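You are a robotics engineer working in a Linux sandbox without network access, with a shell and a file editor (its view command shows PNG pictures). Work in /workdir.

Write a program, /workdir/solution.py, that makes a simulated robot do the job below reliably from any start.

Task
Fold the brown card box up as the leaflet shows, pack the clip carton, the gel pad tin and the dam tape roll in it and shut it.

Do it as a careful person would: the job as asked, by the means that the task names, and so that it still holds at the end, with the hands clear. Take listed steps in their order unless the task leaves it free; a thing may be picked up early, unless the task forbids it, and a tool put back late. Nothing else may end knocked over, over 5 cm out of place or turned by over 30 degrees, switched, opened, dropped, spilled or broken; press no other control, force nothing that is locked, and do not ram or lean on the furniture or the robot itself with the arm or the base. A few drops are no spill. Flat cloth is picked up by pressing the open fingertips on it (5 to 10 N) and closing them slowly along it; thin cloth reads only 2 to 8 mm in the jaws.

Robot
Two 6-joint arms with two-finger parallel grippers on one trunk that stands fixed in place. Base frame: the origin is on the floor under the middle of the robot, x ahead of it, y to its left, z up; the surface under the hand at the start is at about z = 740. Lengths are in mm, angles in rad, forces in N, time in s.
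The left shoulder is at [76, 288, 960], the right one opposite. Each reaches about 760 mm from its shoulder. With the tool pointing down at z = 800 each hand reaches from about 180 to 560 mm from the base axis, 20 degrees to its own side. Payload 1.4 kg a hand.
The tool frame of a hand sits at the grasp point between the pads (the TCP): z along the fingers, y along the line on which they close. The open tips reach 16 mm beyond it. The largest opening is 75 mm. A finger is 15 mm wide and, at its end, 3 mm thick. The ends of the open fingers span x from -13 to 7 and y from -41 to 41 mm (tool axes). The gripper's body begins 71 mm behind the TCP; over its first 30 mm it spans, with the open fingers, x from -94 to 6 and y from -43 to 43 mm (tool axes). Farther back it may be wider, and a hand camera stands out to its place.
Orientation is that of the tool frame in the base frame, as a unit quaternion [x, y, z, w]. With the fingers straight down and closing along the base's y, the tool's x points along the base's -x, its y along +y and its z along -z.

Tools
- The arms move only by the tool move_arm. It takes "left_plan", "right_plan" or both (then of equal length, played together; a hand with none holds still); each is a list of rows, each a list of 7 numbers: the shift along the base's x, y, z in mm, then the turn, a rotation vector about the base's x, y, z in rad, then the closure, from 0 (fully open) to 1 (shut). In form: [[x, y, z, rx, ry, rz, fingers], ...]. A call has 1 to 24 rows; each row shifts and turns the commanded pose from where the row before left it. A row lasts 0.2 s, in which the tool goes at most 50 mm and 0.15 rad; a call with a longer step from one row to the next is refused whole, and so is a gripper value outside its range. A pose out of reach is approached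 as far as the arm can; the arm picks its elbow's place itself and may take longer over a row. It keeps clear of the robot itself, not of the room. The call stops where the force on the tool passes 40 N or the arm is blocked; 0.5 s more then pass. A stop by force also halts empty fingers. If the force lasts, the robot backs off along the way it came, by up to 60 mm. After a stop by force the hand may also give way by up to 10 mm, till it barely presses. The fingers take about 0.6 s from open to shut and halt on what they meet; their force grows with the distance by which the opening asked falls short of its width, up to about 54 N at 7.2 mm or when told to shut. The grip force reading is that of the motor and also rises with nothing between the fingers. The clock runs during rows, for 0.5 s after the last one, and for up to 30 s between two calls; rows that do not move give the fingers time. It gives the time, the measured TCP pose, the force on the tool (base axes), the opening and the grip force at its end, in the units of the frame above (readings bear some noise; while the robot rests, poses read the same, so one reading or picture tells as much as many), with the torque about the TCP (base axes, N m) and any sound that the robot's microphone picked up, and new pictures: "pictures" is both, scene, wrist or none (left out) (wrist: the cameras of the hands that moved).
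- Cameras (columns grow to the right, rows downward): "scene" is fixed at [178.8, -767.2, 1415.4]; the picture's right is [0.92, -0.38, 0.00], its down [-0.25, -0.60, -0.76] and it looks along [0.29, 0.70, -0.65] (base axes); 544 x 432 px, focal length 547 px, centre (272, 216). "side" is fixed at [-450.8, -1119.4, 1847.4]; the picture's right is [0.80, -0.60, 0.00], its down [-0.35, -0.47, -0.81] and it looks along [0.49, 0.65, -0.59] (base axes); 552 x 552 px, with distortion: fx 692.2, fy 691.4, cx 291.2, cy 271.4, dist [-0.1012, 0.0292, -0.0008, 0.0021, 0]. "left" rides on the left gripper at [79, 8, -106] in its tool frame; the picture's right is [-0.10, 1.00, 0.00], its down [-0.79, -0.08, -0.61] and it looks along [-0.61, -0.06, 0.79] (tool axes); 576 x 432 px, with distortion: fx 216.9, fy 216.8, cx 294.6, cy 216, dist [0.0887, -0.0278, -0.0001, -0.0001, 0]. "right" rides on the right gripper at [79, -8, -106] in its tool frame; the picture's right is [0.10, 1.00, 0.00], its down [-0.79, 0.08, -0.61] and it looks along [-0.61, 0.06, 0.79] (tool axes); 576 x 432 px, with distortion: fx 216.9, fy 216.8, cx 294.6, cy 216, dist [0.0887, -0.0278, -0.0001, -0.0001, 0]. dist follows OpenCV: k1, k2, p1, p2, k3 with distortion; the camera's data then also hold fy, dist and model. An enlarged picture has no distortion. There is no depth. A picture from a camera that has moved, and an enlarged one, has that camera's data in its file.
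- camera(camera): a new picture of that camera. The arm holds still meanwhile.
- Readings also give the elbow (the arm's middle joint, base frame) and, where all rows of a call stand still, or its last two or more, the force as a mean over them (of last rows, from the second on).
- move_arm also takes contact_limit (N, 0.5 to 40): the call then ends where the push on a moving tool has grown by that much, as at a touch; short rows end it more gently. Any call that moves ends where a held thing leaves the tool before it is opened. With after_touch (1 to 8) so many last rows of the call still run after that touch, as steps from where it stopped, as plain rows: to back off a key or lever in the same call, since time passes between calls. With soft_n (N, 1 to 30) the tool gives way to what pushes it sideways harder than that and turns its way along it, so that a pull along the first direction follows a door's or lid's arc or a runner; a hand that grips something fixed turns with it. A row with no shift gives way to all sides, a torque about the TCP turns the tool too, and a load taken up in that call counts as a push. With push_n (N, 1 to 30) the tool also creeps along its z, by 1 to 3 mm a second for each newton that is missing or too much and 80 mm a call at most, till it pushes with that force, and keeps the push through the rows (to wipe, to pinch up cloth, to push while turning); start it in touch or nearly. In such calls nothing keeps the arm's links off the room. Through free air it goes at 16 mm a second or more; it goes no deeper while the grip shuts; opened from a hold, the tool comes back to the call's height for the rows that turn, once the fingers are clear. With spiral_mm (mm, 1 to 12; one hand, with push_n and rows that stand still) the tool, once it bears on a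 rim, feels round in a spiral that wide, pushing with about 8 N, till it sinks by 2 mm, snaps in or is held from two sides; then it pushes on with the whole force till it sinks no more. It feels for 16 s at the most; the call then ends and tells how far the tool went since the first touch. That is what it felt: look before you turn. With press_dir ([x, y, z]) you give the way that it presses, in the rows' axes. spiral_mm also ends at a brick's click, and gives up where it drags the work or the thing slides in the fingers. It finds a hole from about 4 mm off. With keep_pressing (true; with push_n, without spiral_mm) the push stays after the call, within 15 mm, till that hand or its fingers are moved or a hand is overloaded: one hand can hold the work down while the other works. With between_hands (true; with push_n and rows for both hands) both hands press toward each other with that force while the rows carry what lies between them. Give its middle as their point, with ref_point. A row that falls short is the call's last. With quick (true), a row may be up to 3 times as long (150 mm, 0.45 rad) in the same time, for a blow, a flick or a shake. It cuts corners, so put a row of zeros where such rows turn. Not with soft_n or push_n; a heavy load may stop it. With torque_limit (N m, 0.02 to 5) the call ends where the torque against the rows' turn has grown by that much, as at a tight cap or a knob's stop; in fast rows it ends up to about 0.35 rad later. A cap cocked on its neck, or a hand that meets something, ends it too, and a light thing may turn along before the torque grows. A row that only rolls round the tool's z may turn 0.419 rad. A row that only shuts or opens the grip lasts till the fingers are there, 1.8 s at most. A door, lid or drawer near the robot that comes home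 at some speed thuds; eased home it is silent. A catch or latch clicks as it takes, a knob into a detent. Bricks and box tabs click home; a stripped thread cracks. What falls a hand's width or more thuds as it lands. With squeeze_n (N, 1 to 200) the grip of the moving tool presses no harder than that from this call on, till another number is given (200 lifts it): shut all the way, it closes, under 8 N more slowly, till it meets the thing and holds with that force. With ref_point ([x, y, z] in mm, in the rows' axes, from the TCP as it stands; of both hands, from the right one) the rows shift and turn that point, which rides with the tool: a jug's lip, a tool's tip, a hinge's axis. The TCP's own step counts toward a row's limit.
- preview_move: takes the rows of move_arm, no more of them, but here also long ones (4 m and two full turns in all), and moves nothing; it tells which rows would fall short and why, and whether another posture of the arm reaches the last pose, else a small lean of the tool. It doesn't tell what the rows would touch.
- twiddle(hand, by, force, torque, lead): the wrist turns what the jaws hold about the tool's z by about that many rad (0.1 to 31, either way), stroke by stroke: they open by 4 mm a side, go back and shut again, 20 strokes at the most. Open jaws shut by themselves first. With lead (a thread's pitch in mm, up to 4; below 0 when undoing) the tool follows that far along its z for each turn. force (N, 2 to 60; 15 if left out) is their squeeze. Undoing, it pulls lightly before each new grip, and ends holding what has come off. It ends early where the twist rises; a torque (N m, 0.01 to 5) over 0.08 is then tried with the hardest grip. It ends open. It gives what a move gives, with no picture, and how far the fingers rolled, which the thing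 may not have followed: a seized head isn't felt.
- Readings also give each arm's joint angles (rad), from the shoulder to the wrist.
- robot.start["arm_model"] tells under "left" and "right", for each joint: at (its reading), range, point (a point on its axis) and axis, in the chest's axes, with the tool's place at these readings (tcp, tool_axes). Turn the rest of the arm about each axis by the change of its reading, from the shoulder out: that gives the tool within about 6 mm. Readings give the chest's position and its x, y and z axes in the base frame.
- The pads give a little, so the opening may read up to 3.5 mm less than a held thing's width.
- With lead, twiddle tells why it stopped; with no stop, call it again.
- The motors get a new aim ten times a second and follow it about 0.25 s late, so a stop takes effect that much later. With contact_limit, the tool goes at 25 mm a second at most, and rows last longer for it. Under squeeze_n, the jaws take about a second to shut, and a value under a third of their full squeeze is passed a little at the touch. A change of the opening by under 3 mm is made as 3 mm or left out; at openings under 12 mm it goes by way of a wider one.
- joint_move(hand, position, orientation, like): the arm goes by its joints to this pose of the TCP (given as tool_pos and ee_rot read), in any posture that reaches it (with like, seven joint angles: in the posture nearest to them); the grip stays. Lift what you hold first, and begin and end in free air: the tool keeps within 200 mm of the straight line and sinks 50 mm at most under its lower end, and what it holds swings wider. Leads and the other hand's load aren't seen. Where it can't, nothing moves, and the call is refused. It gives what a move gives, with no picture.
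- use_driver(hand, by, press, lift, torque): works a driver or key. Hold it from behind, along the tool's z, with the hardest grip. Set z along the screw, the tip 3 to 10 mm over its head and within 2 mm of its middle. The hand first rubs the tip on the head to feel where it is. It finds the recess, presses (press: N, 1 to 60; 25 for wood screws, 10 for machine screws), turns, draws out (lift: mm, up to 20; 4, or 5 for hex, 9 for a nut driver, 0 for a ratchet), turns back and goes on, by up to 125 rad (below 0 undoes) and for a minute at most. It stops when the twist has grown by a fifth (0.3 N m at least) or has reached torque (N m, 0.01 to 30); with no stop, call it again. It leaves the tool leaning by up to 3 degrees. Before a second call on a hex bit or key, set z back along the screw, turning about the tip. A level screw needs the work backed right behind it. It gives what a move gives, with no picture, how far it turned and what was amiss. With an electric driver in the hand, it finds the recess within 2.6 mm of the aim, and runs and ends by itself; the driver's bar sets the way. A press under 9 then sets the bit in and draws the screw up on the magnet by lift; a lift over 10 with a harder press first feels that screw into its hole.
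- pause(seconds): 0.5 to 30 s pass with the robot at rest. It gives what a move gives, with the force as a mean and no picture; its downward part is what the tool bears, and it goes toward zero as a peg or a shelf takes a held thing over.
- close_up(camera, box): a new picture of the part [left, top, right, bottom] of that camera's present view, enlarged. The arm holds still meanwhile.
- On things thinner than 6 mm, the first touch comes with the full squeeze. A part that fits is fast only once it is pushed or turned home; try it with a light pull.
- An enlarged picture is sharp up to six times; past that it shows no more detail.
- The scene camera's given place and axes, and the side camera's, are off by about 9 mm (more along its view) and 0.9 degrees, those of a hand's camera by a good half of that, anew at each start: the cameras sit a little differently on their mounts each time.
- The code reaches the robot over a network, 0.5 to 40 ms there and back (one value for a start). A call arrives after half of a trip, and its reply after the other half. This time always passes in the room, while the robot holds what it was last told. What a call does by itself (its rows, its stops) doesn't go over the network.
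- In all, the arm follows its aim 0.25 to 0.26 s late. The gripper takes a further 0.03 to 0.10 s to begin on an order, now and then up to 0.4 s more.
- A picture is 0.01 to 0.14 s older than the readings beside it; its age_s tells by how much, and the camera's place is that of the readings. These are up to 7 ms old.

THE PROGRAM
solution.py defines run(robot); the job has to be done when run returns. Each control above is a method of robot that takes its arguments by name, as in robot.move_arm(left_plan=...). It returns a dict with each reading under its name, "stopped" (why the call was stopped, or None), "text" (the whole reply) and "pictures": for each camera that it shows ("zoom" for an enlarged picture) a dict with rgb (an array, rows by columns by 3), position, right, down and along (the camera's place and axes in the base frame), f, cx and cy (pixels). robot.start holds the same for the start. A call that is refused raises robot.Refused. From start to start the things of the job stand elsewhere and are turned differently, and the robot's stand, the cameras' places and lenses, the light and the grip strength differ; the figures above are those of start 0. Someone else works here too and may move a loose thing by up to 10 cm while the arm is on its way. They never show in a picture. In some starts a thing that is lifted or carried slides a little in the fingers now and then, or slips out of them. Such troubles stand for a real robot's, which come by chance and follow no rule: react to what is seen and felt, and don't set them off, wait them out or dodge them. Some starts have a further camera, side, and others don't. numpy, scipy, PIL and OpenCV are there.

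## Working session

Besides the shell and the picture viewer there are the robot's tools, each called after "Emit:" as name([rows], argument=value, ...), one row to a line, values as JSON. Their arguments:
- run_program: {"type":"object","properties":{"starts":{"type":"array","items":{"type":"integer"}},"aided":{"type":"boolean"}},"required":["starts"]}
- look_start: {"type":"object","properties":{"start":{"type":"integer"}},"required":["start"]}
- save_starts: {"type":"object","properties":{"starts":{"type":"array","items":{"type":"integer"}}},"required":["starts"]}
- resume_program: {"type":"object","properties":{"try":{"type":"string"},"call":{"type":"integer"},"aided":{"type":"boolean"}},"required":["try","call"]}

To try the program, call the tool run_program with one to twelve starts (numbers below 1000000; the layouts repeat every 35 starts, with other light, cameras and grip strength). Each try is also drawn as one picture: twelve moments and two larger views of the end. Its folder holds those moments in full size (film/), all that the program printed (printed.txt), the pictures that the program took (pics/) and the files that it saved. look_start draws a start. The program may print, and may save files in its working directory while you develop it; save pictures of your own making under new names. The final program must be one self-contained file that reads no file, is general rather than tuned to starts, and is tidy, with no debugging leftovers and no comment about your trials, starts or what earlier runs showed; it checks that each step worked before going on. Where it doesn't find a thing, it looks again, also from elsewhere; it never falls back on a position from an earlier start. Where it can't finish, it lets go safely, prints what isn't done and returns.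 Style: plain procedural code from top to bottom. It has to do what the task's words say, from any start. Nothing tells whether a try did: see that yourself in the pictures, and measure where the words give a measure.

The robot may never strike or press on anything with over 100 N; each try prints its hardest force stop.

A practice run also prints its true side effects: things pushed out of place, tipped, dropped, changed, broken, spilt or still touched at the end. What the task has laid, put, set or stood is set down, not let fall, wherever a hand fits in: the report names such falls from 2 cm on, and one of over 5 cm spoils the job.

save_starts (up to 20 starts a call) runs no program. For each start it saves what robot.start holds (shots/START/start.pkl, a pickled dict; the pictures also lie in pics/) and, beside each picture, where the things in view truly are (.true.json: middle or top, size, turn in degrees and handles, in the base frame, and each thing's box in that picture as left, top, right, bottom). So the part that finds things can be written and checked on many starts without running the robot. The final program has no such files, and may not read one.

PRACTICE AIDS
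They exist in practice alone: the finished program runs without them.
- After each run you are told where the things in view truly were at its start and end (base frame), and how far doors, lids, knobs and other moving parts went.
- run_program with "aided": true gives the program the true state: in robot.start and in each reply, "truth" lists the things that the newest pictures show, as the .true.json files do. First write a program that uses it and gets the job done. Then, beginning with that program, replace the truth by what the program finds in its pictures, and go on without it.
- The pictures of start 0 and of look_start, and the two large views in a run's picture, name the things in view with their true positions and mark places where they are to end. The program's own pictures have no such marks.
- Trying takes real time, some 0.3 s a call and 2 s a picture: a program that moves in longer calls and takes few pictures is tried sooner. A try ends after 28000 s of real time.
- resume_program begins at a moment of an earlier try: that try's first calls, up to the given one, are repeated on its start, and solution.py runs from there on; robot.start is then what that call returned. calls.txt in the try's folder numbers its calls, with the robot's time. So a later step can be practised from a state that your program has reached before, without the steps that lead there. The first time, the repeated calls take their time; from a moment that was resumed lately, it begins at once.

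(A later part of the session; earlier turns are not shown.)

```bash
cd /workdir && cat q3.py q4.py q7.py dev.py aid.py x.py G.py vt.py obs.py
```

```text
# ---------------------------------------------------------------- room for the hands

BALLS = np.array([[0, 0, 5, 12], [-12, 0, -25, 22], [-30, 0, -52, 33], [-44, 0, -125, 64], [85, 0, -115, 22], [-44, 0, -175, 44]], float)


def balls(p, R):
    """The middles of balls that cover a hand with its TCP at p."""
    return p + BALLS[:, :3] @ R.T


def gap_between(a, b):
    return (np.linalg.norm(a[..., :, None, :] - b[..., None, :, :], axis=-1) - BALLS[:, 3:] - BALLS[:, 3]).min((-1, -2))


def ease(hand, p, R):
    """Above 0 where a pose of the TCP is in reach and clear of the robot's body, 1 where it is well so."""
    return min(margin(hand, p, R) / 0.3, ((balls(p, R)[:, 0] - BALLS[:, 3]).min() - 150) / 40, 1.0)


def clearance(p, R, opening, points):
    """About how far the nearest of some points is from the fingers, the body and the camera of a hand."""
    x, y, z = ((points - p) @ R).T
    y, up = np.abs(y), 16 - z
    finger = np.max([x - 6, (-6 - 0.6 * up - x) * 0.86, -up, up - 87, opening / 2 - y, y - opening / 2 - 3 - 0.22 * up], 0)
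    body = np.max([x - 8, -100 - x, y - 46, 78 - up, up - 220], 0)
    camera = np.max([x - 102, -x, y - 22, np.abs(up - 128) - 24], 0)
    return min(finger.min(), body.min(), camera.min())


def tool(bulge=0, out=0, across=0):
    """Tool axes: fingers down, their slanted edges towards the heading `bulge`, the wrist leant along the first and the second axis."""
    return about([0, 1, 0], out) @ about([-1, 0, 0], across) @ about(UP, bulge) @ DOWN


def closure(opening):
    return 1 - opening / 75


def between(hand, first, last, parts):
    """Poses of the fingertips on the straight line between two, turned as the joints can follow."""
    ends = [joints_for(hand, p - R @ TIP, R) for p, R in (first, last)]
    if ends[0] is None or ends[1] is None:
        raise Trouble(f'the {hand} hand does not reach {np.round(last[0])}')
    return [(first[0] + (last[0] - first[0]) * u, true_pose(hand, ends[0] + (ends[1] - ends[0]) * u)[1]) for u in parts]


def travel(ways, **options):
    """Take hands to their first way points over the top of the box, then along the rest."""
    points, legs = outline_points(S['box']), {}
    for h, path in ways.items():
        first, *rest = path if isinstance(path, list) else [path]
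        arm = S['arm'][h]
        here, there = arm['p'] + arm['R'] @ TIP, first['p'] + first['R'] @ (TIP - first['at'])
        aside = np.linalg.norm(points[:, None, :2] - np.linspace(here, there, 12)[:, :2], axis=2).min(1)
        top = max((points[:, 2] - np.maximum(aside - 90, 0)).max() + 35, TABLE + 80)
        here[2], there[2] = max(here[2], top), max(there[2], top)
        poses = between(h, (here, arm['R']), (there, first['R']), (0.25, 0.5, 0.75)) + [(there, first['R'])]
        legs[h] = [way(here, force=np.zeros(3), at=TIP), *(way(*pose, first['grip']) for pose in poses), first, *rest]
    move(legs, **options)


def parked(hand):
    return way([280, 380 * SIDE[hand], 900], DOWN, 0, np.zeros(3), TIP)


def lift_off(hand):
    move({hand: [way(force=np.zeros(3)), way(place_of(hand) + 90 * UP, at=TIP)]})


def let_go(hand, opening=34, back=60):
    """Open the fingers and draw them back along themselves."""
    arm = S['arm'][hand]
    move({hand: [way(force=np.zeros(3)), way(grip=closure(opening), seconds=0.8), way(arm['p'] - back * arm['R'][:, 2], at=np.zeros(3))]},
         squeeze_n=200)
    S['busy'].discard(hand)


def back_off():
    """After a mishap: both hands let go, draw back, and get their commands in step again."""
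    S['busy'].clear()
    for h in HANDS:
        p, R = read_pose(h)
        slack = np.clip(p - S['arm'][h]['sent'][0], -28, 28)
        grip = closure(min(S['reply'][h + '_width'] + 24, 75))
        away = (UP - R[:, 2]) * np.clip((TABLE + 200 - p[2]) / 8, 0, 9)
        rows = [[*map(float, slack), 0.0, 0.0, 0.0, S['arm'][h]['grip']]] + [[0.0] * 6 + [grip]] * 5 + [[*map(float, away), 0.0, 0.0, 0.0, grip]] * 5
        S['reply'] = S['robot'].move_arm(**{h + '_plan': rows}, squeeze_n=200)
        S['arm'][h]['grip'] = grip
        resync(h)


# ---------------------------------------------------------------- looking

def looking(hand):
    """The way point from which a hand's camera looks down aslant at the box, from the hand's own side."""
    s, middle = SIDE[hand], outline_points(S['box']).mean(0)
    return way([np.clip(middle[0] - 40, 330, 420), np.clip(middle[1], -80, 80) + 250 * s, 900], tool(80 * s, -10, 57 * s), 0, np.zeros(3), TIP)


def enlarged(camera, cam, points):
    """A close-up of the part of a camera's view that holds these points."""
    pixels = project(cam, points)
    low, high = np.clip(pixels.min(0) - 12, 0, cam['size']), np.clip(pixels.max(0) + 12, 0, cam['size'])
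    half = cam['size'] * np.clip(((high - low) / cam['size']).max(), 0.18, 1) / 2
    middle = np.clip((low + high) / 2, half, cam['size'] - half)
    return S['robot'].close_up(camera=camera, box=[int(v) for v in (*(middle - half), *(middle + half))])['pictures']['zoom']


def scene_camera(picture):
    return nudged(camera_of(picture), S['scene'])


def learn_scene(picture):
    """Find by how much the scene camera is off, from the flat blank's outline."""
    given, cam = camera_of(picture), scene_camera(picture)
    cam = align(align_roughly(cam, S['box'], 2.5), S['box'], (6, 4, 3, 2, 2))[0]
    close = camera_of(enlarged('scene', cam, outline_points(S['box'])))
    cam = align(dict(close, position=cam['position'], axes=cam['axes']), S['box'], (6, 4, 3, 3))[0]
    S['scene'] = np.r_[cam['position'] - given['position'], rotvec(cam['axes'] @ given['axes'].T)]


def calibrate():
    """Find the blank from afar, then learn from it where the fingers and all cameras truly are."""
    S['lens'] = {h: dict(hand_view(h, S['robot'].start['pictures'][h]), rgb=None) for h in HANDS}
    S['scene'] = np.zeros(6)
    move({h: parked(h) for h in HANDS}, pictures='scene')
    scene = S['reply']['pictures']['scene']
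    S['box'], match = find_blank(camera_of(scene))
    S['spots'].append(vec(*S['box']['p'][:2], heading(S['box']['R'][:, 0])))
    for h in HANDS:
        good = 0
        for p, R in viewing_poses(h, 10):
            travel({h: way(p, R, at=TIP)}, hold=3, pictures='wrist')
            good += learn_from(h, S['reply']['pictures'][h], 10 if good < 2 else 4)
            if good == 6:
                break
        travel({h: parked(h)})
    learn_scene(scene)
    S['edge'] = table_edge(scene_camera(scene))


def recheck_calibration():
    """Improve the calibration from the poses in which the hands will look, with the flat blank at its working place."""
    S['spots'].append(vec(*S['box']['p'][:2], heading(S['box']['R'][:, 0])))
    travel({h: looking(h) for h in HANDS}, hold=3, pictures='both')
    pictures = S['reply']['pictures']
    for h in HANDS:
        learn_from(h, pictures[h], 3)
    for h in HANDS:
        for p, R in viewing_poses(h, 2):
            travel({OTHER[h]: parked(OTHER[h]), h: way(p, R, 0, at=TIP)}, hold=3)
            learn_from(h, S['robot'].camera(camera=h)['pictures'][h], 3)
    travel({h: parked(h) for h in HANDS}, pictures='scene')
    learn_scene(S['reply']['pictures']['scene'])


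def take_views():
    """Pictures of the box from the scene camera and both hands: the whole views, and close-ups."""
    travel({h: way() if h in S['busy'] else looking(h) for h in HANDS if h not in S['busy']}, hold=3, pictures='both')
    pictures, points = S['reply']['pictures'], outline_points(S['box'])
    wide = {n: scene_camera(p) if n == 'scene' else in_base(hand_view(n, p)) for n, p in pictures.items() if n != 'side'}
    close = {n: enlarged(n, cam, points) for n, cam in wide.items()}
    return list(wide.values()), [scene_camera(p) if n == 'scene' else in_base(hand_view(n, p)) for n, p in close.items()]


def table_edge(cam):
    """The x of the table's front edge: the line across along which darker ground gives way to the table's own shade."""
    step, middle = 4, np.s_[:, 90:260]
    light, seen = (part[middle] for part in top_view(cam, np.log(cam['rgb'].mean(2, dtype=np.float32) + 5), TABLE, step))
    bare = seen & (cv2.erode(top_view(cam, card_mask(cam['rgb']), TABLE, step)[0][middle] * -1, np.ones((3, 3))) > 0.9)
    table = bare & (np.abs(light - np.median(light[85:140][bare[85:140]])) < 0.25)
    rise = (light[3:103] - light[:100] > 0.12) & table[3:103] & table[9:109] & ~table[:100] & seen[:100]
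    return (np.convolve(rise.sum(1), np.ones(3), 'same').argmax() + 2) * step


# ---------------------------------------------------------------- seeing the box

def label_map():
    x, y = np.meshgrid(np.arange(-150, 151), np.arange(-190, 301), indexing='ij')
    return sum((i + 1) * within(panel[3], x + 0.01, y + 0.01) for i, panel in enumerate(PANELS.values())) - 1


LABELS = label_map()


def card_along(frames, eye, points):
    """For each panel, how far behind each point the line of sight meets it (infinite where it doesn't)."""
    turns, shifts = frames
    start, rays = np.einsum('pji,pj->pi', turns, eye - shifts)[:, None], (points - eye) @ turns
    share = -start[..., 2] / (rays[..., 2] + 1e-9)
    x, y = (np.clip(start[..., i] + share * rays[..., i] + low + 0.5, 0, LABELS.shape[i] - 1).astype(int) for i, low in enumerate((150, 190)))
    hit = (LABELS[x, y] == np.arange(len(turns))[:, None]) & (share > 0)
    return np.where(hit, (share - 1) * np.linalg.norm(points - eye, axis=1), np.inf)


def prepared(cam):
    """A camera with the images that the box is fitted to."""
    rgb = cam['rgb'].astype(np.float32)
    scale = np.mean(cam['focal']) / np.linalg.norm(S['box']['p'] - cam['position'])
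    robot = cv2.morphologyEx(np.uint8((rgb.max(2) < 70) & (brownness(cam['rgb']) < 0.2)), cv2.MORPH_OPEN, np.ones((5, 5)))
    return dict(cam, scale=scale, mask=card_mask(cam['rgb']), free=1 - cv2.dilate(robot, np.ones((5, 5))),
                card=cv2.GaussianBlur(rgb[..., 0] - rgb[..., 2], (0, 0), 0.7) / 14,
                shade=cv2.GaussianBlur(np.log(rgb[..., 0] + 10), (0, 0), max(0.7, scale)) / 0.12)


def contours(cam, frames):
    """The edge points that a camera sees: their panels, flat places, pixels and outward normals, and which have no card behind."""
    turns, shifts = (part[EDGE_PANEL] for part in frames)
    points, out = shifts + np.einsum('nij,nj->ni', turns[..., :2], EDGE_PLACE), np.einsum('nij,nj->ni', turns[..., :2], EDGE_OUT)
    along = np.cross(turns[..., 2], out)
    aside = np.cross(along, points - cam['position'])
    aside *= (np.sign((aside * out).sum(1)) / np.linalg.norm(aside, axis=1))[:, None]
    face = HALF * np.sign((aside * turns[..., 2]).sum(1))
    points = points + face[:, None] * turns[..., 2]
    before, behind = (card_along(frames, cam['position'], points + step * aside).min(0) for step in (-0.5, 3))
    pixels = project(cam, points)
    seen = (before > -6) & (behind > 8) & in_picture(cam, pixels)
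    seen[seen] = pick(cam['free'], pixels[seen], 0) > 0
    tangent, outward = (project(cam, (points + step)[seen]) - pixels[seen] for step in (along, aside))
    normal = tangent[:, ::-1] * [-1, 1]
    normal *= (np.sign((normal * outward).sum(1)) / (np.linalg.norm(normal, axis=1) + 1e-9))[:, None]
    return EDGE_PANEL[seen], np.c_[EDGE_PLACE, face][seen], pixels[seen], normal, np.isinf(behind[seen])


def edge_strength(cam, pixels, normal, outline, offsets):
    """How much the picture looks like a card's edge at offsets along the normals; about 1 for a faint one."""
    line = pixels[:, None] + normal[:, None] * offsets[:, None]
    step = normal[:, None] * max(1, 1.2 * cam['scale'])
    card, shade = (pick(cam[key], line - step) - pick(cam[key], line + step) for key in ('card', 'shade'))
    return np.where(outline[:, None], card, np.abs(shade))


def likeness(cams, box):
    """How well a state of the box agrees with the pictures, by the area that it covers and by its edges."""
    frames, points, total = panel_frames(box), outline_points(box), 0
    for cam in cams:
        pixels, shape = project(cam, points), np.zeros(cam['mask'].shape, np.uint8)
        for i in range(len(PANELS)):
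            cv2.fillPoly(shape, [np.int32((pixels[:OUTLINES][EDGE_PANEL[:OUTLINES] == i] - 0.5) * 16)], 1, shift=4)
        strength = edge_strength(cam, *contours(cam, frames)[2:], cam['scale'] * vec(-1.5, 0, 1.5)).max(1)
        total += cv2.sumElems(cam['mask'] * shape)[0] / cam['scale'] ** 2 / 40 + (np.clip(strength, 0, 1.5) - 0.7).sum()
    return total


def refine(cams, box, spread, reaches):
    """Fit the box's place and angles to the edges near its own. Gives it, and the share of its outline that the pictures bear out."""
    def state(v):
        return dict(flat_box(*v[:3]), angles=v[3:])

    def misfits(v):
        turns, shifts = panel_frames(state(v))
        return np.concatenate([((project(cam, shifts[panel] + np.einsum('nij,nj->ni', turns[panel], place)) - found) * normal).sum(1) / cam['scale']
                               for cam, panel, place, found, normal in matches] + [(v - prior) / np.r_[50, 50, 20, spread]])

    values = prior = np.r_[box['p'][:2], heading(box['R'][:, 0]), box['angles']]
    for reach in reaches:
        matches, outlines, trust, count = [], [], [], 0
        for cam in cams:
            panel, place, pixels, normal, outline = contours(cam, panel_frames(state(values)))
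            offsets = np.arange(-reach * cam['scale'] - 1, reach * cam['scale'] + 1.1, 0.5)
            strength = edge_strength(cam, pixels, normal, outline, offsets)
            k = np.clip((strength * np.exp(-0.5 * (offsets / reach / cam['scale']) ** 2)).argmax(1), 1, len(offsets) - 2)
            a, b, c = (strength[np.arange(len(k)), k + i] for i in (-1, 0, 1))
            found = pixels + normal * (offsets[k] + np.clip(0.25 * (a - c) / np.minimum(a - 2 * b + c, -1e-6), -0.5, 0.5))[:, None]
            ok = (b > 0.6) & (outline | (reach < 7))
            matches.append((cam, panel[ok], place[ok], found[ok], normal[ok]))
            outlines.append(outline[ok])
            count += outline.sum()
        outline, errors = np.concatenate(outlines), misfits(values)
        slopes = np.column_stack([misfits(values + step) - errors for step in np.eye(len(values)) / 100]) * 100
        change = np.zeros(len(values))
        for _ in range(5):
            left = (errors + slopes @ change)[:len(outline)]
            weights = np.r_[np.where(outline, 0.5, 0.25) / np.hypot(1, left / (reach / 4)), np.ones(len(values))]
            change = -np.linalg.lstsq(slopes * weights[:, None], errors * weights, rcond=None)[0]
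        values = values + change
    return state(values), (outline & (np.abs(left) < 1.8)).sum() / (count + 20)


HALF = 1.3
OUTLINES = np.flatnonzero(EDGE_PANEL == len(PANELS) - 1).max() + 1

# ================= development aids
import pickle, os, time, sys
np.set_printoptions(precision=1, suppress=True, linewidth=200)
DEV = dict(calls=0, truth={}, log=[], obs=0, verbose=False)
LOG = open('log.txt', 'a') if 'runs' in os.getcwd() else sys.stdout
say = print
def print(*a, **k): say(*a, **k, file=LOG, flush=True)
class Spy:
    def __init__(s, robot): s.r = robot; s.start = robot.start; s.Refused = robot.Refused; note(robot.start)
    def __getattr__(s, name):
        def call(**kw):
            r = getattr(s.r, name)(**kw); DEV['calls'] += 1; note(r)
            if r.get('stopped') or 'short by' in r['text']: print('   STOP', DEV['calls'], where(), r['stopped'], [l[:200] for l in r['text'].split('\n') if 'short by' in l])
            for l in r['text'].split('\n'):
                if 'heard' in l or 'click' in l: print('   SOUND', DEV['calls'], where(), l[:120])
            return r
        return call
def where():
    f = sys._getframe(1)
    while f and f.f_code.co_name in ('call', 'move', 'travel', 'where', 'settle', 'mv'): f = f.f_back
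    return f'{f.f_code.co_name}:{f.f_lineno}'
def note(r):
    for t in r.get('truth', []) or []: DEV['truth'][t['name'].replace('brown card box', '').strip() or 'base'] = dict(t, call=DEV['calls'])
def save(name):
    pickle.dump(({k: v for k, v in S.items() if k != 'robot'}, DEV), open(f'ck_{name}.pkl', 'wb')); print('CHECKPOINT', name, 'call', DEV['calls'], 't', S['reply']['clock'], 'real', round(time.time() - T0))
def load(robot, path):
    s, d = pickle.load(open(path, 'rb')); S.clear(); S.update(s); DEV.update(d); S['robot'] = Spy(robot)
T0 = time.time()
short = lambda n: ''.join(w[0] for w in n.split()) if n != 'lid' else n
def truth(tag='', cam='scene'):
    if cam: S['robot'].camera(camera=cam)
    T = DEV['truth']; seen = DEV.setdefault('seen', {}); b = T['base']
    print('  T', DEV['calls'], tag, b['centre'], b['yaw'], b['tilt'], ' '.join(f"{short(k)}={t['now']}" for k, t in sorted(T.items()) if 'now' in t and abs(t['now'] - seen.get(k, 0)) > 1))
    seen.update({k: t['now'] for k, t in T.items() if 'now' in t and abs(t['now'] - seen.get(k, 0)) > 1})
def true_box():
    T = DEV['truth']; tilted = T['base']['tilt'] > 4; P, Q = ([], []) if tilted else ([(0, 0)], [T['base']['centre'][:2]])
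    for n in ('back wall',) if tilted else ('left side', 'right side', 'front wall', 'back wall'):
        if n in T and (tilted or T[n]['call'] == T['base']['call']): P.append(PANELS[n][1]); Q.append(T[n]['pivot'][:2])
    P = np.array(P, float); Q = np.array(Q, float)
    x = least_squares(lambda v: np.r_[((P @ about(UP, v[2])[:2, :2].T) + v[:2] - Q).ravel(), v[2] - T['base']['yaw']], [*Q[0], T['base']['yaw']]).x
    b = flat_box(*x)
    for n, i in INDEX.items():
        if n in T and 'now' in T[n]: b['angles'][i] = T[n]['now']
    if tilted: b['angles'][0] = T['base']['tilt']
    return b
def true_thing(n):
    t = DEV['truth'][n]; return vec(*t['centre'][:2], t['centre'][2] - SIZES[n][2] / 2, t.get('yaw', 0))
def record(kind, **data):
    DEV['obs'] += 1
    pickle.dump(dict(data, kind=kind, true=true_box(), off=DEV.get('off'), things={n: true_thing(n) for n in SIZES if n in DEV['truth']}, step=DEV.get('step'), truth=DEV['truth'],
                     S={k: v for k, v in S.items() if k in ('box', 'things', 'cal', 'scene', 'edge', 'lens', 'busy', 'locked')}, joints={h: read_joints(h) for h in HANDS}), open(f"obs_{DEV['obs']:03d}.pkl", 'wb'))
def zoom(P, rad, name='scene'):
    c = camera_of(S['robot'].start['pictures'][name]) if 'pictures' in S['robot'].start and name in S['robot'].start['pictures'] else camera_of(DEV[name])
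    return enlarged(name, c, np.asarray(P) + rad * np.vstack([np.eye(3), -np.eye(3)]))
def W(*v): b = S['box']; return b['p'] + b['R'] @ (vec(*v) - [0, 0, 1.5])
def hgap(): return round(float(gap_between(*[balls(*true_pose(h)) for h in HANDS])))
_move = move
def move(ways, **kw):
    if DEV['verbose'] and 'pictures' not in kw and sys._getframe(1).f_code.co_name in DEV['verbose']:
        _move(ways, pictures=DEV.get('pics', 'wrist'), **kw); r = S['reply']; A = S.get('axes', np.eye(3))
        print('    ', where(), *[f"| {h[0]} at {local_place(h)} err {(place_of(h, S['arm'][h]['at']) - S['arm'][h]['p'] - S['arm'][h]['R'] @ S['arm'][h]['at']) @ A} w {r[h + '_width']}" for h in ways], 'F', S['arm'][list(ways)[0]]['force'] @ A, 'gap', hgap(), end=''); truth(cam=None)
    else: _move(ways, **kw)
    if kw.get('squeeze_n') == SQUEEZE: print('   grasp', [(S['reply'][h + '_width'], S['reply'][h + '_grasp_force']) for h in ways])
_attempt = attempt
def attempt(step, *a):
    DEV['step'] = f"{step.__name__} {a[0]}"; save_quiet(); _attempt(step, *a)
def save_quiet():
    pickle.dump(({k: v for k, v in S.items() if k != 'robot'}, DEV), open(f"ck_{DEV['calls']}.pkl", 'wb')); print('>', DEV['calls'], DEV['step'])
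STAGES = ['start', 'sides', 'ears', 'front', 'back', 'pack', 'shut']
def stages(first='start', last='shut'):
    for n in STAGES[STAGES.index(first):STAGES.index(last) + 1]:
        globals()['stage_' + n](); save(n)
def start(robot):
    begin(Spy(robot)); DEV.update(robot.start['pictures'])
# ---- truth in place of vision
def set_off(): DEV['off'] = S['box']['p'] - true_box()['p']; print('off', DEV['off'], round(wrap(heading(S['box']['R'][:, 0]) - heading(true_box()['R'][:, 0])), 2), 'scene', S['scene'][:3], np.degrees(S['scene'][3:]))
_calibrate, _recheck = calibrate, recheck_calibration
def calibrate(): _calibrate(); set_off(); print('edge', S['edge'], 'box', S['spots'])
def recheck_calibration(): _recheck(); set_off()
def observe(*before):
    wide, close = take_views(); record('box', wide=wide, close=close, before=before); truth(cam=None)
    S['box'] = true_box(); S['box']['p'] += DEV['off']
def find_things():
    travel({h: parked(h) for h in HANDS}, hold=3, pictures='both'); P = S['reply']['pictures']
    record('things', wide=[scene_camera(P['scene'])] + [in_base(hand_view(h, P[h])) for h in HANDS])
    for n in SIZES:
        new = true_thing(n) + [*DEV['off'], 0]
        if n not in S['things'] or np.linalg.norm(new[:3] - S['things'][n][:3]) > 1: print('   thing', n, new, 'expected', S['things'].get(n), DEV['truth'][n].get('tilt'))
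        S['things'][n] = new
def find_thing(name, hand):
    P = S['robot'].camera(camera=hand)['pictures']; record('thing', wide=[in_base(hand_view(hand, P[hand]))], name=name, hand=hand)
    S['things'][name] = true_thing(name) + [*DEV['off'], 0]
def run(robot):
    load(robot,'/workdir/runs/064_start12/ck_308.pkl'); DEV['verbose']=['shut_lid','carry']; S['clicks']=0
    try: stages('front')
    except Trouble as e: print(e); say('GAVE UP', e)
import numpy as np,pickle,glob,cv2,sys,time
exec(''.join(open('/workdir/'+f).read() for f in 'q1.py q2.py q3.py q4.py q5.py q6.py'.split()))
import os
if os.path.exists('/workdir/q7.py'): exec(open('/workdir/q7.py').read())
np.set_printoptions(precision=2,suppress=True,linewidth=200)
def ck(path):
    s,d=pickle.load(open(path,'rb')); S.clear(); S.update(s); return d
"""python vt.py RUNS mode: refine from the truth"""
exec(open('G.py').read())
short = lambda n: ''.join(w[0] for w in n.split()) if n != 'lid' else n
def obs(run,kind='box'):
    for f in sorted(glob.glob(f'runs/{run}/obs_*.pkl')):
        o=pickle.load(open(f,'rb'))
        if o['kind']==kind:
            S.clear(); S.update(o['S']); o['n']=int(f[-7:-4]); o['true']['p']=o['true']['p']+o['off']*[1,1,0]; yield o
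def diff(b,t,lim=2.5):
    d=b['angles']-t['angles']
    return f"{b['p'][0]-t['p'][0]:5.1f} {b['p'][1]-t['p'][1]:5.1f} {wrap(heading(b['R'][:,0])-heading(t['R'][:,0])):5.1f} "+' '.join(f"{short(n)}={b['angles'][i]:.0f}({t['angles'][i]:.0f})" for n,i in INDEX.items() if abs(d[i])>lim)
def draw(cams,box,name='pics/s.png',f=1.5):
    ims=[]
    for cam in cams:
        im=cv2.resize(cam['rgb'][...,::-1],None,fx=f,fy=f,interpolation=cv2.INTER_CUBIC); _,_,px,n,ol=contours(cam,panel_frames(box))
        for p,o in zip(px,ol): cv2.circle(im,tuple(np.int32((p*f-.5)*16)),12,(0,0,255) if o else (0,255,0),-1,cv2.LINE_AA,4)
        ims.append(im)
    cv2.imwrite(name,np.hstack(ims))
if __name__=='__main__':
  for run in sys.argv[1].split(','):
    for o in obs(run):
        print(o['n'],o['step'][:24])
        for mode in sys.argv[2].split(','):
            cams=[prepared(c) for c in {'w':o['wide'],'c':o['close'],'m':o['close'][:1]+o['wide'][1:],'h':o['wide'][1:],'hc':o['close'][1:]}[mode]]
            t=time.time(); b,sup=refine(cams,o['true'],np.full(15,6.),(6,4,3,3)); t1=time.time(); l=likeness(cams,b); t2=time.time()
            print(f'   {mode:2} {sup:.2f}',diff(b,o['true']))
  print(t1-t,t2-t1)
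"""python obs.py RUN numbers [scale]: sheet of the recorded views"""
import sys,pickle,glob,numpy as np,cv2
run=glob.glob(f'runs/{sys.argv[1]}*')[0]; sc=float(sys.argv[3]) if len(sys.argv)>3 else .5; rows=[]
for n in eval(sys.argv[2]):
    o=pickle.load(open(f'{run}/obs_{n:03d}.pkl','rb')); print(n,o['kind'],o['step'])
    ims=[cv2.resize(c['rgb'][...,::-1],(int(576*sc),int(432*sc)),interpolation=cv2.INTER_AREA) for c in (o.get('close') if len(sys.argv)>4 else o['wide'])]
    rows.append(np.hstack(ims+[ims[0]*0]*(3-len(ims))))
cv2.imwrite('pics/s.png',np.vstack(rows))
```

```bash
cd /workdir && cat q5.py
```

```text
# ---------------------------------------------------------------- moving the box about

MIDDLE = vec(0, 56, 0)  # of the flat blank


def on_the_way(place, part):
    """The box so far along its way to a place (x, y, turn)."""
    box = S['box']
    first, last = box['p'] + box['R'] @ MIDDLE, vec(*place[:2], TABLE + 1.5) + about(UP, place[2]) @ MIDDLE
    R = about(UP, part * wrap(place[2] - heading(box['R'][:, 0]))) @ box['R']
    return dict(box, p=first + (last - first) * part - R @ MIDDLE, R=R)


def lies_at(place, reach, turn):
    return np.linalg.norm(S['box']['p'][:2] - place[:2]) < reach and abs(wrap(heading(S['box']['R'][:, 0]) - place[2])) < turn


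def slide_blank(place):
    """Draw the flat blank towards a place with a fingertip of each hand, as far as one hold allows."""
    def spot(point, part):
        box = on_the_way(place, part)
        return box['p'] + box['R'] @ point + 3 * UP

    points = [vec(u, v, 0) for v in (-140, -95, -40, 10, 50, 95, 150, 210) for u in (-60, 0, 60)] + [vec(u, v, 0) for u in (-112, 112) for v in (-40, 40)]
    for share in (1, 0.7, 0.5, 0.3):
        holds = {h: [] for h in HANDS}
        for h in HANDS:
            turns = [tool(b * SIDE[h], out, across * SIDE[h]) for b, out, across in ((0, -20, 25), (-50, -10, 20), (-60, 5, 15), (-40, -25, 35))]
            for point in points:
                path = [spot(point, part) for part in np.linspace(0, share, 4)]
                if min(p[0] for p in path) > S['edge'] + 15:
                    score, R = max(((min(ease(h, p - R @ TIP, R) for p in path), R) for R in turns), key=lambda pair: pair[0])
                    holds[h].append((score, point, R, np.array([balls(p - R @ TIP, R) for p in path])))
        pairs = [(min(a[0], b[0], gap_between(a[3], b[3]).min() / 50, np.linalg.norm(a[1] - b[1]) / 200,
                      (a[3][:, 0, 1] - b[3][:, 0, 1]).min() / 60), a, b) for a in holds['left'] for b in holds['right']]
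        score, *chosen = max(pairs, key=lambda pair: pair[0], default=(0,))
        if score > 0.5:
            break
    else:
        raise Trouble('the blank lies out of the reach of both hands')
    point = {h: hold[1] for h, hold in zip(HANDS, chosen)}
    travel({h: way(spot(point[h], 0) + 10 * UP, hold[2], 1, at=TIP) for h, hold in zip(HANDS, chosen)})
    move({h: [way(spot(point[h], 0)), way(force=-10 * UP)] for h in HANDS}, speed=40)
    pull = {h: 5 * unit(spot(point[h], share) - spot(point[h], 0.9 * share)) - 10 * UP for h in HANDS}
    move({h: [way(spot(point[h], part), force=pull[h]) for part in np.linspace(0, share, 9)[1:]] for h in HANDS}, speed=80)
    for _ in range(3):
        miss = {h: (spot(point[h], share) - place_of(h)) * [1, 1, 0] for h in HANDS}
        if max(map(np.linalg.norm, miss.values())) < 4:
            break
        move({h: way(force=S['arm'][h]['force'] + np.clip(0.3 * miss[h], -3, 3)) for h in HANDS})
    a, b = (place_of(h) for h in HANDS)
    R = about(UP, heading(a - b) - heading(point['left'] - point['right']))
    S['box'] = dict(flat_box(*((a + b - R @ (point['left'] + point['right'])) / 2)[:2], heading(R[:, 0])), angles=S['box']['angles'])
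    move({h: [way(force=np.zeros(3)), way(tip + 80 * UP)] for h, tip in zip(HANDS, (a, b))})


def shift_by_side(place):
    """Take the box by a side wall and slide it towards a place, as far as one hold allows."""
    box = S['box']
    edges = (outline_points(box) - box['p']) @ box['R']
    holds = [(vec(u, v, 30), tool(bulge, 0, lean)) for u, name in ((-87, 'left side'), (87, 'right side')) if angle(name) > 70
             for v in (-25, 0, 25) for bulge in (90, -90) for lean in range(-45, 46, 15)]
    holds = [(point, R) for point, R in holds if clearance(point, R, 34, edges[np.abs(edges[:, 0] - point[0]) > 9]) > 6]
    for share in (1, 0.7, 0.5, 0.3):
        boxes = [on_the_way(place, part) for part in np.linspace(0, share, 7)]
        checks = [(b['p'], b['R']) for b in boxes] + [(b['p'] + 110 * UP, b['R']) for b in (boxes[0], boxes[-1])]
        options = [(min(-3 * R[2, 2] - 1.5, *(ease(h, t + T @ point, T @ R) for t, T in checks)) - abs(point[1]) / 1000, h, point, R)
                   for h in HANDS for point, R in holds]
        score, hand, point, R = max(options, key=lambda option: option[0], default=[0] * 4)
        if score > 0.5:
            break
    else:
        raise Trouble('the box is out of reach')
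    (p, turn), *poses = [(b['p'] + b['R'] @ point, b['R'] @ R) for b in boxes]
    travel({OTHER[hand]: parked(OTHER[hand]), hand: [way(p - 60 * turn[:, 2], turn, closure(34), at=np.zeros(3)), way(p)]})
    grip_card(hand)
    move({hand: [way(*pose, force=-2.5 * UP) for pose in poses]}, speed=100, turn=0.5)
    S['box'] = boxes[-1]
    let_go(hand, 26)


def grip_card(hand, least=0.8):
    move({hand: way(grip=1)}, hold=4, squeeze_n=200)
    if not least < S['reply'][hand + '_width'] < least + 8:
        raise Trouble(f'the {hand} hand missed the card')


def on_front(box):
    """Where the right hand holds the front wall. It leans less than a tilted tray."""
    return pose_on(box, 'base', vec(24, -65.5, 35), np.eye(3))[0], box['R'] @ about([-1, 0, 0], 0.6 * box['angles'][0]) @ tool(0, -42)


def hold_front(place):
    """The right hand takes the tray by its front wall, sets it level, slides it to a place and holds it down there."""
    box = S['box']
    if 'right' not in S['busy']:
        p, R = on_front(box)
        travel({'right': way(p - 45 * R[:, 2], R, closure(44), at=np.zeros(3))})
        settle('right', within=2)
        move({'right': way(p)}, speed=60)
        grip_card('right', 5)
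        S['busy'].add('right')
    level = [changed(box, base=tilt) for tilt in np.linspace(angle('base'), 0, 5)[1:]] * int(angle('base') > 3)
    S['box'] = changed(on_the_way(place, 1), base=0)
    move({'right': [way(*on_front(b)) for b in level] + [way(force=-3 * UP), way(*on_front(S['box'])), way(force=-12 * UP)]}, speed=80, turn=0.5)


def shift_by_front(place):
    hold_front(place)
    let_go('right')


# ---------------------------------------------------------------- moves about a crease

def work_at(name):
    """Take a panel's crease as the origin of `local`. Gives the hand on that panel's side, then the other."""
    _, point, axis, _ = PANELS[name]
    along = S['box']['R'] @ [*axis, 0]
    out = np.cross(UP, along)
    along = along * np.sign(along[0])
    S['origin'], S['axes'] = S['box']['p'] + S['box']['R'] @ [*point, 0], np.column_stack([out, along, UP])
    return ('left', 'right') if out[1] > 0 else ('right', 'left')


def local(p=None, R=None, grip=None, force=None, at=None, seconds=0):
    """A way point in the crease's axes: out along the flat panel, along the crease away from the robot, and up."""
    axes = S['axes']
    mirror = vec(1, np.sign(np.linalg.det(axes)), 1)
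    return way(None if p is None else S['origin'] + axes @ p, None if R is None else axes @ R * mirror, grip,
               None if force is None else axes @ force, None if at is None else at * mirror, seconds)


def local_place(hand):
    return (place_of(hand, S['arm'][hand]['at']) - S['origin']) @ S['axes']


def polar(radius, degrees, along=0):
    return vec(radius * np.cos(np.radians(degrees)), along, radius * np.sin(np.radians(degrees)))


def pad_corner(R, opening):
    """In the tool's axes, the lowest point of the pad's end on the finger that lies inside the crease."""
    return vec(6 * np.clip(-R[2, 0] / 0.1, -1, 1), -np.sign(R[0, 1]) * opening / 2, 16)


def hold_down(hand, place, opening):
    """Press the card onto the table with both fingertips."""
    travel({hand: local(place + 12 * UP, tool(0, -40), closure(opening), at=TIP)})
    move({hand: [local(place + 4 * UP), local(force=-18 * UP)]}, speed=40)


def let_set():
    """Keep a crease bent for a while, so that it springs back less."""
    S['reply'] = S['robot'].pause(seconds=7)


# ---------------------------------------------------------------- folding

def pry_up(name):
    """Raise a flat panel's edge: one fingertip bears just inside the crease, the other nips the edge and rolls over it."""
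    hand = work_at(name)[0]
    width, along = (47.2, 0) if name == 'inner wall' else (49.5, 25)
    R, opening, spot = tool(90, 4, -18), width + 13, vec(-7.5, along, 1.5)
    travel({hand: local(spot + 7.5 * UP, R, closure(opening), at=pad_corner(R, opening))})
    settle(hand)
    move({hand: [local(spot), local(force=-20 * UP)]}, speed=30)
    move({hand: local(grip=1)}, hold=6, squeeze_n=12)
    move({hand: local(spot, tool(90, -38, -18), at=pad_corner(R, S['reply'][hand + '_width']))}, turn=0.4, hold=12)
    move({hand: local(spot, tool(90, -22, -18))}, turn=0.4)
    move({hand: local(spot, grip=closure(70), at=pad_corner(R, 70), force=-3 * UP, seconds=0.8)}, squeeze_n=200)
    S['box'] = changed(S['box'], **{name: 17})
    lift_off(hand)


def push_over(name):
    """Get a fingertip under a raised side wall and bend it far over, while the other hand holds the base down."""
    def pushing(degrees, force):
        radius = 49.5 * np.interp(degrees, [30, 110], [0.77, 0.68])
        return local(polar(radius, degrees - 7, 25), tool(90, np.interp(degrees, [50, 160], [50, 15])), force=polar(force, degrees + 90))

    (hand, holder), top, force = work_at(name), 146, 2.5
    travel({hand: local([61.5, 25, 8], tool(90, 50), 1, at=TIP)})
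    hold_down(holder, vec(-112, 25, 0), 20)
    move({hand: [pushing(a, np.interp(a, [20, 60], [0, force])) for a in (17, 32, 47, 62)]}, speed=40)
    for aim in (80, 98, 116, 132, top, top):
        move({hand: pushing(aim, force + 0.3)}, speed=40)
        short = aim - 7 - heading(local_place(hand)[::2])
        force = np.clip(force + 0.15 * short, 1, 10)
        if aim == top and abs(short) < 3:
            break
    let_set()
    move({hand: [pushing(a, 0) for a in np.linspace(top, 74, 5)] + [local([60, 25, 90])]}, speed=60)
    S['box'] = changed(S['box'], **{name: 83})
    lift_off(holder)


def fold_ear(name):
    """Take an ear by its faces from above and turn it well past the right angle, while the other hand holds the blank down."""
    s, end = np.sign(PANELS[name][3][0])
    hand, holder = work_at('back wall' if end > 0 else 'front wall')
    box, side, point, now, top, options = S['box'], PANELS[name][0], vec(119 * s, 112 * end, 0), angle(name), 153 if s < 0 else 163, []

    def turned(degrees, R):
        return pose_on(changed(box, **{name: degrees, side: max(angle(side), 88)}), name, point, R)

    for face in (1, -1):
        for lean in (0, -12, 12, -24, 24):
            for first in (0, 8, 16):
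                R = about(UP, lean) @ frame([-s, 0, 0], [0, 0, face])
                poses = [turned(degrees, R) for degrees in np.linspace(now + first, top, 10)]
                score = min(ease(hand, p + lift * UP, turn) for p, turn in poses for lift in (0, 70))
                options.append((score - first / 100 - abs(lean) / 100, R, first, poses))
    _, R, first, ((_, turn), *poses) = max(options, key=lambda option: option[0])
    p = pose_on(changed(box, **{name: now + first}), name, point, R)[0]
    hold_down(holder, vec(-215, 25, 0), 60)
    travel({hand: [way(p + 50 * UP, turn, closure(44), at=np.zeros(3)), way(p)]})
    settle(hand)
    grip_card(hand)
    move({hand: [way(*pose) for pose in poses]}, turn=0.6, hold=3)
    let_set()
    move({hand: [way(*turned(degrees, R)) for degrees in np.linspace(top, 94, 5)[1:]]}, turn=0.6)
    S['box'] = changed(box, **{name: 90})
    let_go(hand, 24, 50)
    lift_off(holder)


def roll_front(name):
    """Raise the front wall and roll the inner wall over the ears, while the other hand holds the box by a side wall.

    The inner finger first draws along the inner wall as it presses, so that the wall's top bends.
    It then eases the front wall off the free side, which the top can so press upright by its ear."""
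    def on_side(degrees):
        return pose_on(changed(S['box'], left_side=degrees), 'left side', vec(-112.5, 24, 0), about([0, -1, 0], 90) @ tool(-90, 0, 30))

    def fork(x, z, lean, opening, inward, down):
        R = tool(90, lean)
        return local([x, 0, z], R, closure(opening), vec(-inward, 0, -down), vec(0, -np.sign(R[0, 1]) * opening / 2, 16))

    hand, holder = work_at('front wall')
    p, R = on_side(min(angle('left side'), 82))
    travel({hand: local([114, 0, 6], tool(90, 50), 1, at=TIP), holder: [way(p - 75 * R[:, 2], R, closure(36), at=np.zeros(3)), way(p)]})
    settle(holder)
    grip_card(holder)
    move({holder: way(force=-14 * UP)})
    move({hand: [local([94, 0, 6]), fork(83, 28, 50, 0, 1, -1), fork(66, 46, 50, 0, 1, -1), fork(40, 56, 50, 0, 1.5, -1), fork(19, 56, 50, 0, 2, 0)]}, speed=40)
    move({holder: way(*on_side(90.5))})
    move({hand: fork(0, 55, 48, 0, 3.5, 0)}, speed=30)
    S['origin'] = S['origin'] + np.clip(local_place(hand)[0] - 2.5, -8, 4) * S['axes'][:, 0]
    move({hand: [fork(-6, 70, 45, 18, 2.5, 0), fork(-14, 68, 42, 26, 2.5, 2.5)]}, speed=30)
    down = 4.5
    for x, z, lean, opening in ((-21, 63, 33, 32), (-25, 59, 27, 35)):
        move({hand: fork(x, z, lean, opening, 2, down)}, speed=30, slipping=2)
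        down = np.clip(down + 0.3 * (local_place(hand)[2] - z), 0, 8)
    reach = -local_place(hand)[0]
    for x, z, lean, opening, inward in ((9 - reach, 55, 22, reach + 12, -1), (8 - reach, 48, 14, reach + 12, -1), (7 - reach, 39, 5, reach + 8, -0.5),
                                        (-22, 28, 0, 29, 1), (-21, 16, 0, 25, 2), (-19, 9, 0, 21, 2.5)):
        move({hand: fork(x, z, lean, opening, inward, down)}, speed=30, slipping=2)
        down = np.clip(down + 0.3 * (local_place(hand)[2] - z), -2, 8)
    move({hand: fork(-7, 9, 0, 8, 2, 1) | dict(grip=1)}, hold=8, slipping=2)
    move({hand: way()}, hold=8, squeeze_n=8)
    move({hand: way(place_of(hand) - 3 * UP, force=-12 * UP, at=TIP)}, hold=6, slipping=2)
    move({hand: way(grip=closure(20), force=-3 * UP, seconds=1.2)}, slipping=2)
    S['box'] = changed(S['box'], front_wall=90, wall_top=78, inner_wall=101, left_side=90, right_side=90, left_front_ear=90, right_front_ear=90)
    let_go(hand, 30, 90)
    let_go(holder, 30, 80)


def press_tabs(name):
    """Press on the rolled wall's top until its tabs have clicked into the base."""
    hand = work_at('front wall')[0]
    travel({hand: local([-3.5, 0, 56], tool(160), 1, at=TIP)})
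    settle(hand)
    move({hand: local([-3.5, 0, 50])}, speed=20)
    for force in (8, 15, 22, 26):
        move({hand: way(force=-force * UP)}, hold=4)
        if S['clicks'] >= 2 and force > 20:
            S['locked'], S['box'] = True, changed(S['box'], front_wall=90, wall_top=90, inner_wall=90)
            break
    lift_off(hand)


def raise_back(name):
    """Bend the back wall square to the base: the lid is held flat while the tray is rocked up onto the wall."""
    def pushing(degrees, force, radius=146):
        return local(polar(radius, 164 - degrees), tool(90, np.interp(degrees, [0, 90], [-58, -34])), 1, polar(-force, 170 - degrees), TIP)

    holder, hand = work_at(name)
    travel({holder: local([64, 0, 12], tool(180, 40), closure(20), at=TIP), hand: pushing(0, 0, 156)})
    move({holder: [local([64, 0, 4]), local(force=-18 * UP)]}, speed=40)
    move({hand: [pushing(0, 0), pushing(0, 4)]}, speed=30)
    move({hand: [pushing(degrees, 5) for degrees in np.linspace(5, 92, 13)]}, speed=60)
    let_set()
    move({hand: [pushing(degrees, 3) for degrees in np.linspace(85, 48, 6)] + [pushing(46, 0, 180)]}, speed=60)
    S['box'] = changed(S['box'], base=38, back_wall=38)
    lift_off(holder)


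def take_from_end(p, R, opening):
    """The left hand takes a part of the raised lid by its faces."""
    travel({'left': way(p - 45 * R[:, 2], R, closure(opening), at=np.zeros(3))})
    settle('left', within=2)
    move({'left': way(p)}, speed=60)
    grip_card('left')


def fold_wing(name):
    """Take a wing from the lid's end and turn it well past the right angle, while the tray is held."""
    box, s, top = S['box'], np.sign(PANELS[name][3][0][0]), 153
    point, R = vec(116 * s, 220, 0), about(UP, -10 * s) @ frame([0, -1, 0], [0, 0, -s])
    wall, lid, now = angle('back wall'), angle('lid'), angle(name)
    first = max(now, 25) if s < 0 else now

    def turned(degrees):
        part = np.clip((degrees - first) / 90, 0, 1)
        return pose_on(changed(box, back_wall=wall + 12 * part, lid=lid + 8 * part, **{name: degrees}), name, point, R)

    take_from_end(turned(now)[0], turned(first)[1], 56)
    move({'left': [way(*turned(degrees)) for degrees in np.linspace(first, top, 12)]}, turn=0.6)
    let_set()
    S['box'] = changed(box, lid=lid + 4, **{name: 92})
    move({'left': [way(*turned(degrees)) for degrees in np.linspace(top, 94, 5)[1:]] + [way(*pose_on(S['box'], name, point, R))]}, turn=0.6)
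    let_go('left', 30)


def fold_flap(name):
    """Take the flap and turn it over while the lid is lowered onto the table, which bears the strain."""
    box, top = S['box'], 112
    point, R = vec(0, 278, 0), about(UP, 30) @ frame([0, -1, 0], [0, 0, -1])
    wall, lid, now = angle('back wall'), angle('lid'), angle(name)

    def turned(part, flap):
        return pose_on(changed(box, base=wall * part, lid=lid + (15 - lid) * part, lid_flap=flap), name, point, R)

    take_from_end(*turned(0, now), 50)
    move({'left': [way(*turned(part, now + (top - now) * part)) for part in np.linspace(0, 1, 10)[1:]]}, speed=80, turn=0.5)
    let_set()
    move({'left': [way(*turned(part, top * (0.6 + 0.4 * part))) for part in np.linspace(1, 0, 7)[1:]]}, speed=80, turn=0.5)
    S['box'] = changed(box, lid_flap=0.6 * top)
    let_go('left', 30)


def behind_lid(wall, lid, force=None):
    """The way point of a hand with one fingertip on the lid and the other behind the back wall."""
    tip = polar(49.3, wall) + polar(58, wall + lid) + polar(2, wall + lid - 90)
    across = tip - polar(36, wall) - polar(2.5, wall - 90)
    R, opening = tool(90, min(66, 180 - heading(across[::2]))), np.linalg.norm(across) * (wall > 60)
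    return local(tip + [0, 66, 0], R, closure(opening), force, vec(0, np.sign(R[2, 1]) * opening / 2, 16))


def before_flap(lid, flap, off=0):
    return polar(49.3, 90) + polar(127.9, 90 + lid) + polar(24, 90 + lid + flap) + polar(2 + off, lid + flap, 54)


def shut_lid(name):
    """One hand bends the back wall and the lid over, while the other holds the box down and then tucks the flap in."""
    (behind, ahead), flap, force = work_at('back wall'), angle('lid flap'), 2.5
    travel({ahead: local([-100, 87, 58], tool(90, -50), 1, at=TIP), behind: dict(behind_lid(50, 0), p=local([170, 66, 55])['p'])})
    settle(ahead, behind)
    move({ahead: [local([-100, 87, 49]), local(force=-9 * UP)]}, speed=30)
    move({behind: [behind_lid(wall, lid, polar(push, wall + lid + 90)) for wall, lid, push in ((38, 0, 0), (55, 0, 0.3), (72, 2, 0.8), (90, 6, 1.5))]}, speed=60)
    for lid in (20, 34, 48, 59, 59, 59):
        aim = behind_lid(90, lid, polar(force, 190 + lid))
        move({behind: aim}, speed=40)
        short = (aim['p'] - place_of(behind, aim['at'])) @ S['axes'] @ polar(1, 180 + lid)
        if lid == 59 and abs(short) < 1.5:
            break
        force = np.clip(force + 0.25 * short, 1, 7)
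    move({behind: local(force=force * vec(-0.3, 0, -1))})
    move({ahead: [local(force=np.zeros(3)), local([-106, 87, 58]), local([-175, 87, 75]), local(before_flap(60, flap, 30), tool(90, -58)),
                  local(before_flap(60, flap, 8))]}, speed=80)
    pushes = [(degrees, (degrees - flap) / 12) for degrees in np.linspace(flap, 112, 4)]
    move({ahead: [local(before_flap(60, degrees), force=vec(push, 0, 0)) for degrees, push in pushes],
          behind: [local(force=vec(-0.7 * push - 0.3 * force, 0, -force)) for _, push in pushes]}, speed=30, hold=3)
    move({ahead: [local(before_flap(lid, 108)) for lid in (68, 76)], behind: [behind_lid(90, lid) for lid in (68, 76)]}, speed=20, hold=3)
    move({ahead: [local(force=np.zeros(3)), local([-170, 54, 75]), local([-150, 0, 115])], behind: local(force=vec(-1.5, 0, -4))}, speed=60)
    move({ahead: [local([-129, 0, 100], tool(90, -20)), local([-129, 0, 66])]})
    move({ahead: local([-129, 0, 50], force=-6 * UP), behind: behind_lid(90, 89, vec(-1, 0, -2))}, speed=20)
    let_set()
    S['box'] = changed(S['box'], back_wall=90, lid=89, lid_flap=90, left_lid_wing=90, right_lid_wing=90)
    move({behind: [local(force=np.zeros(3)), local([-30, 66, 110])]})
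    lift_off(ahead)
```

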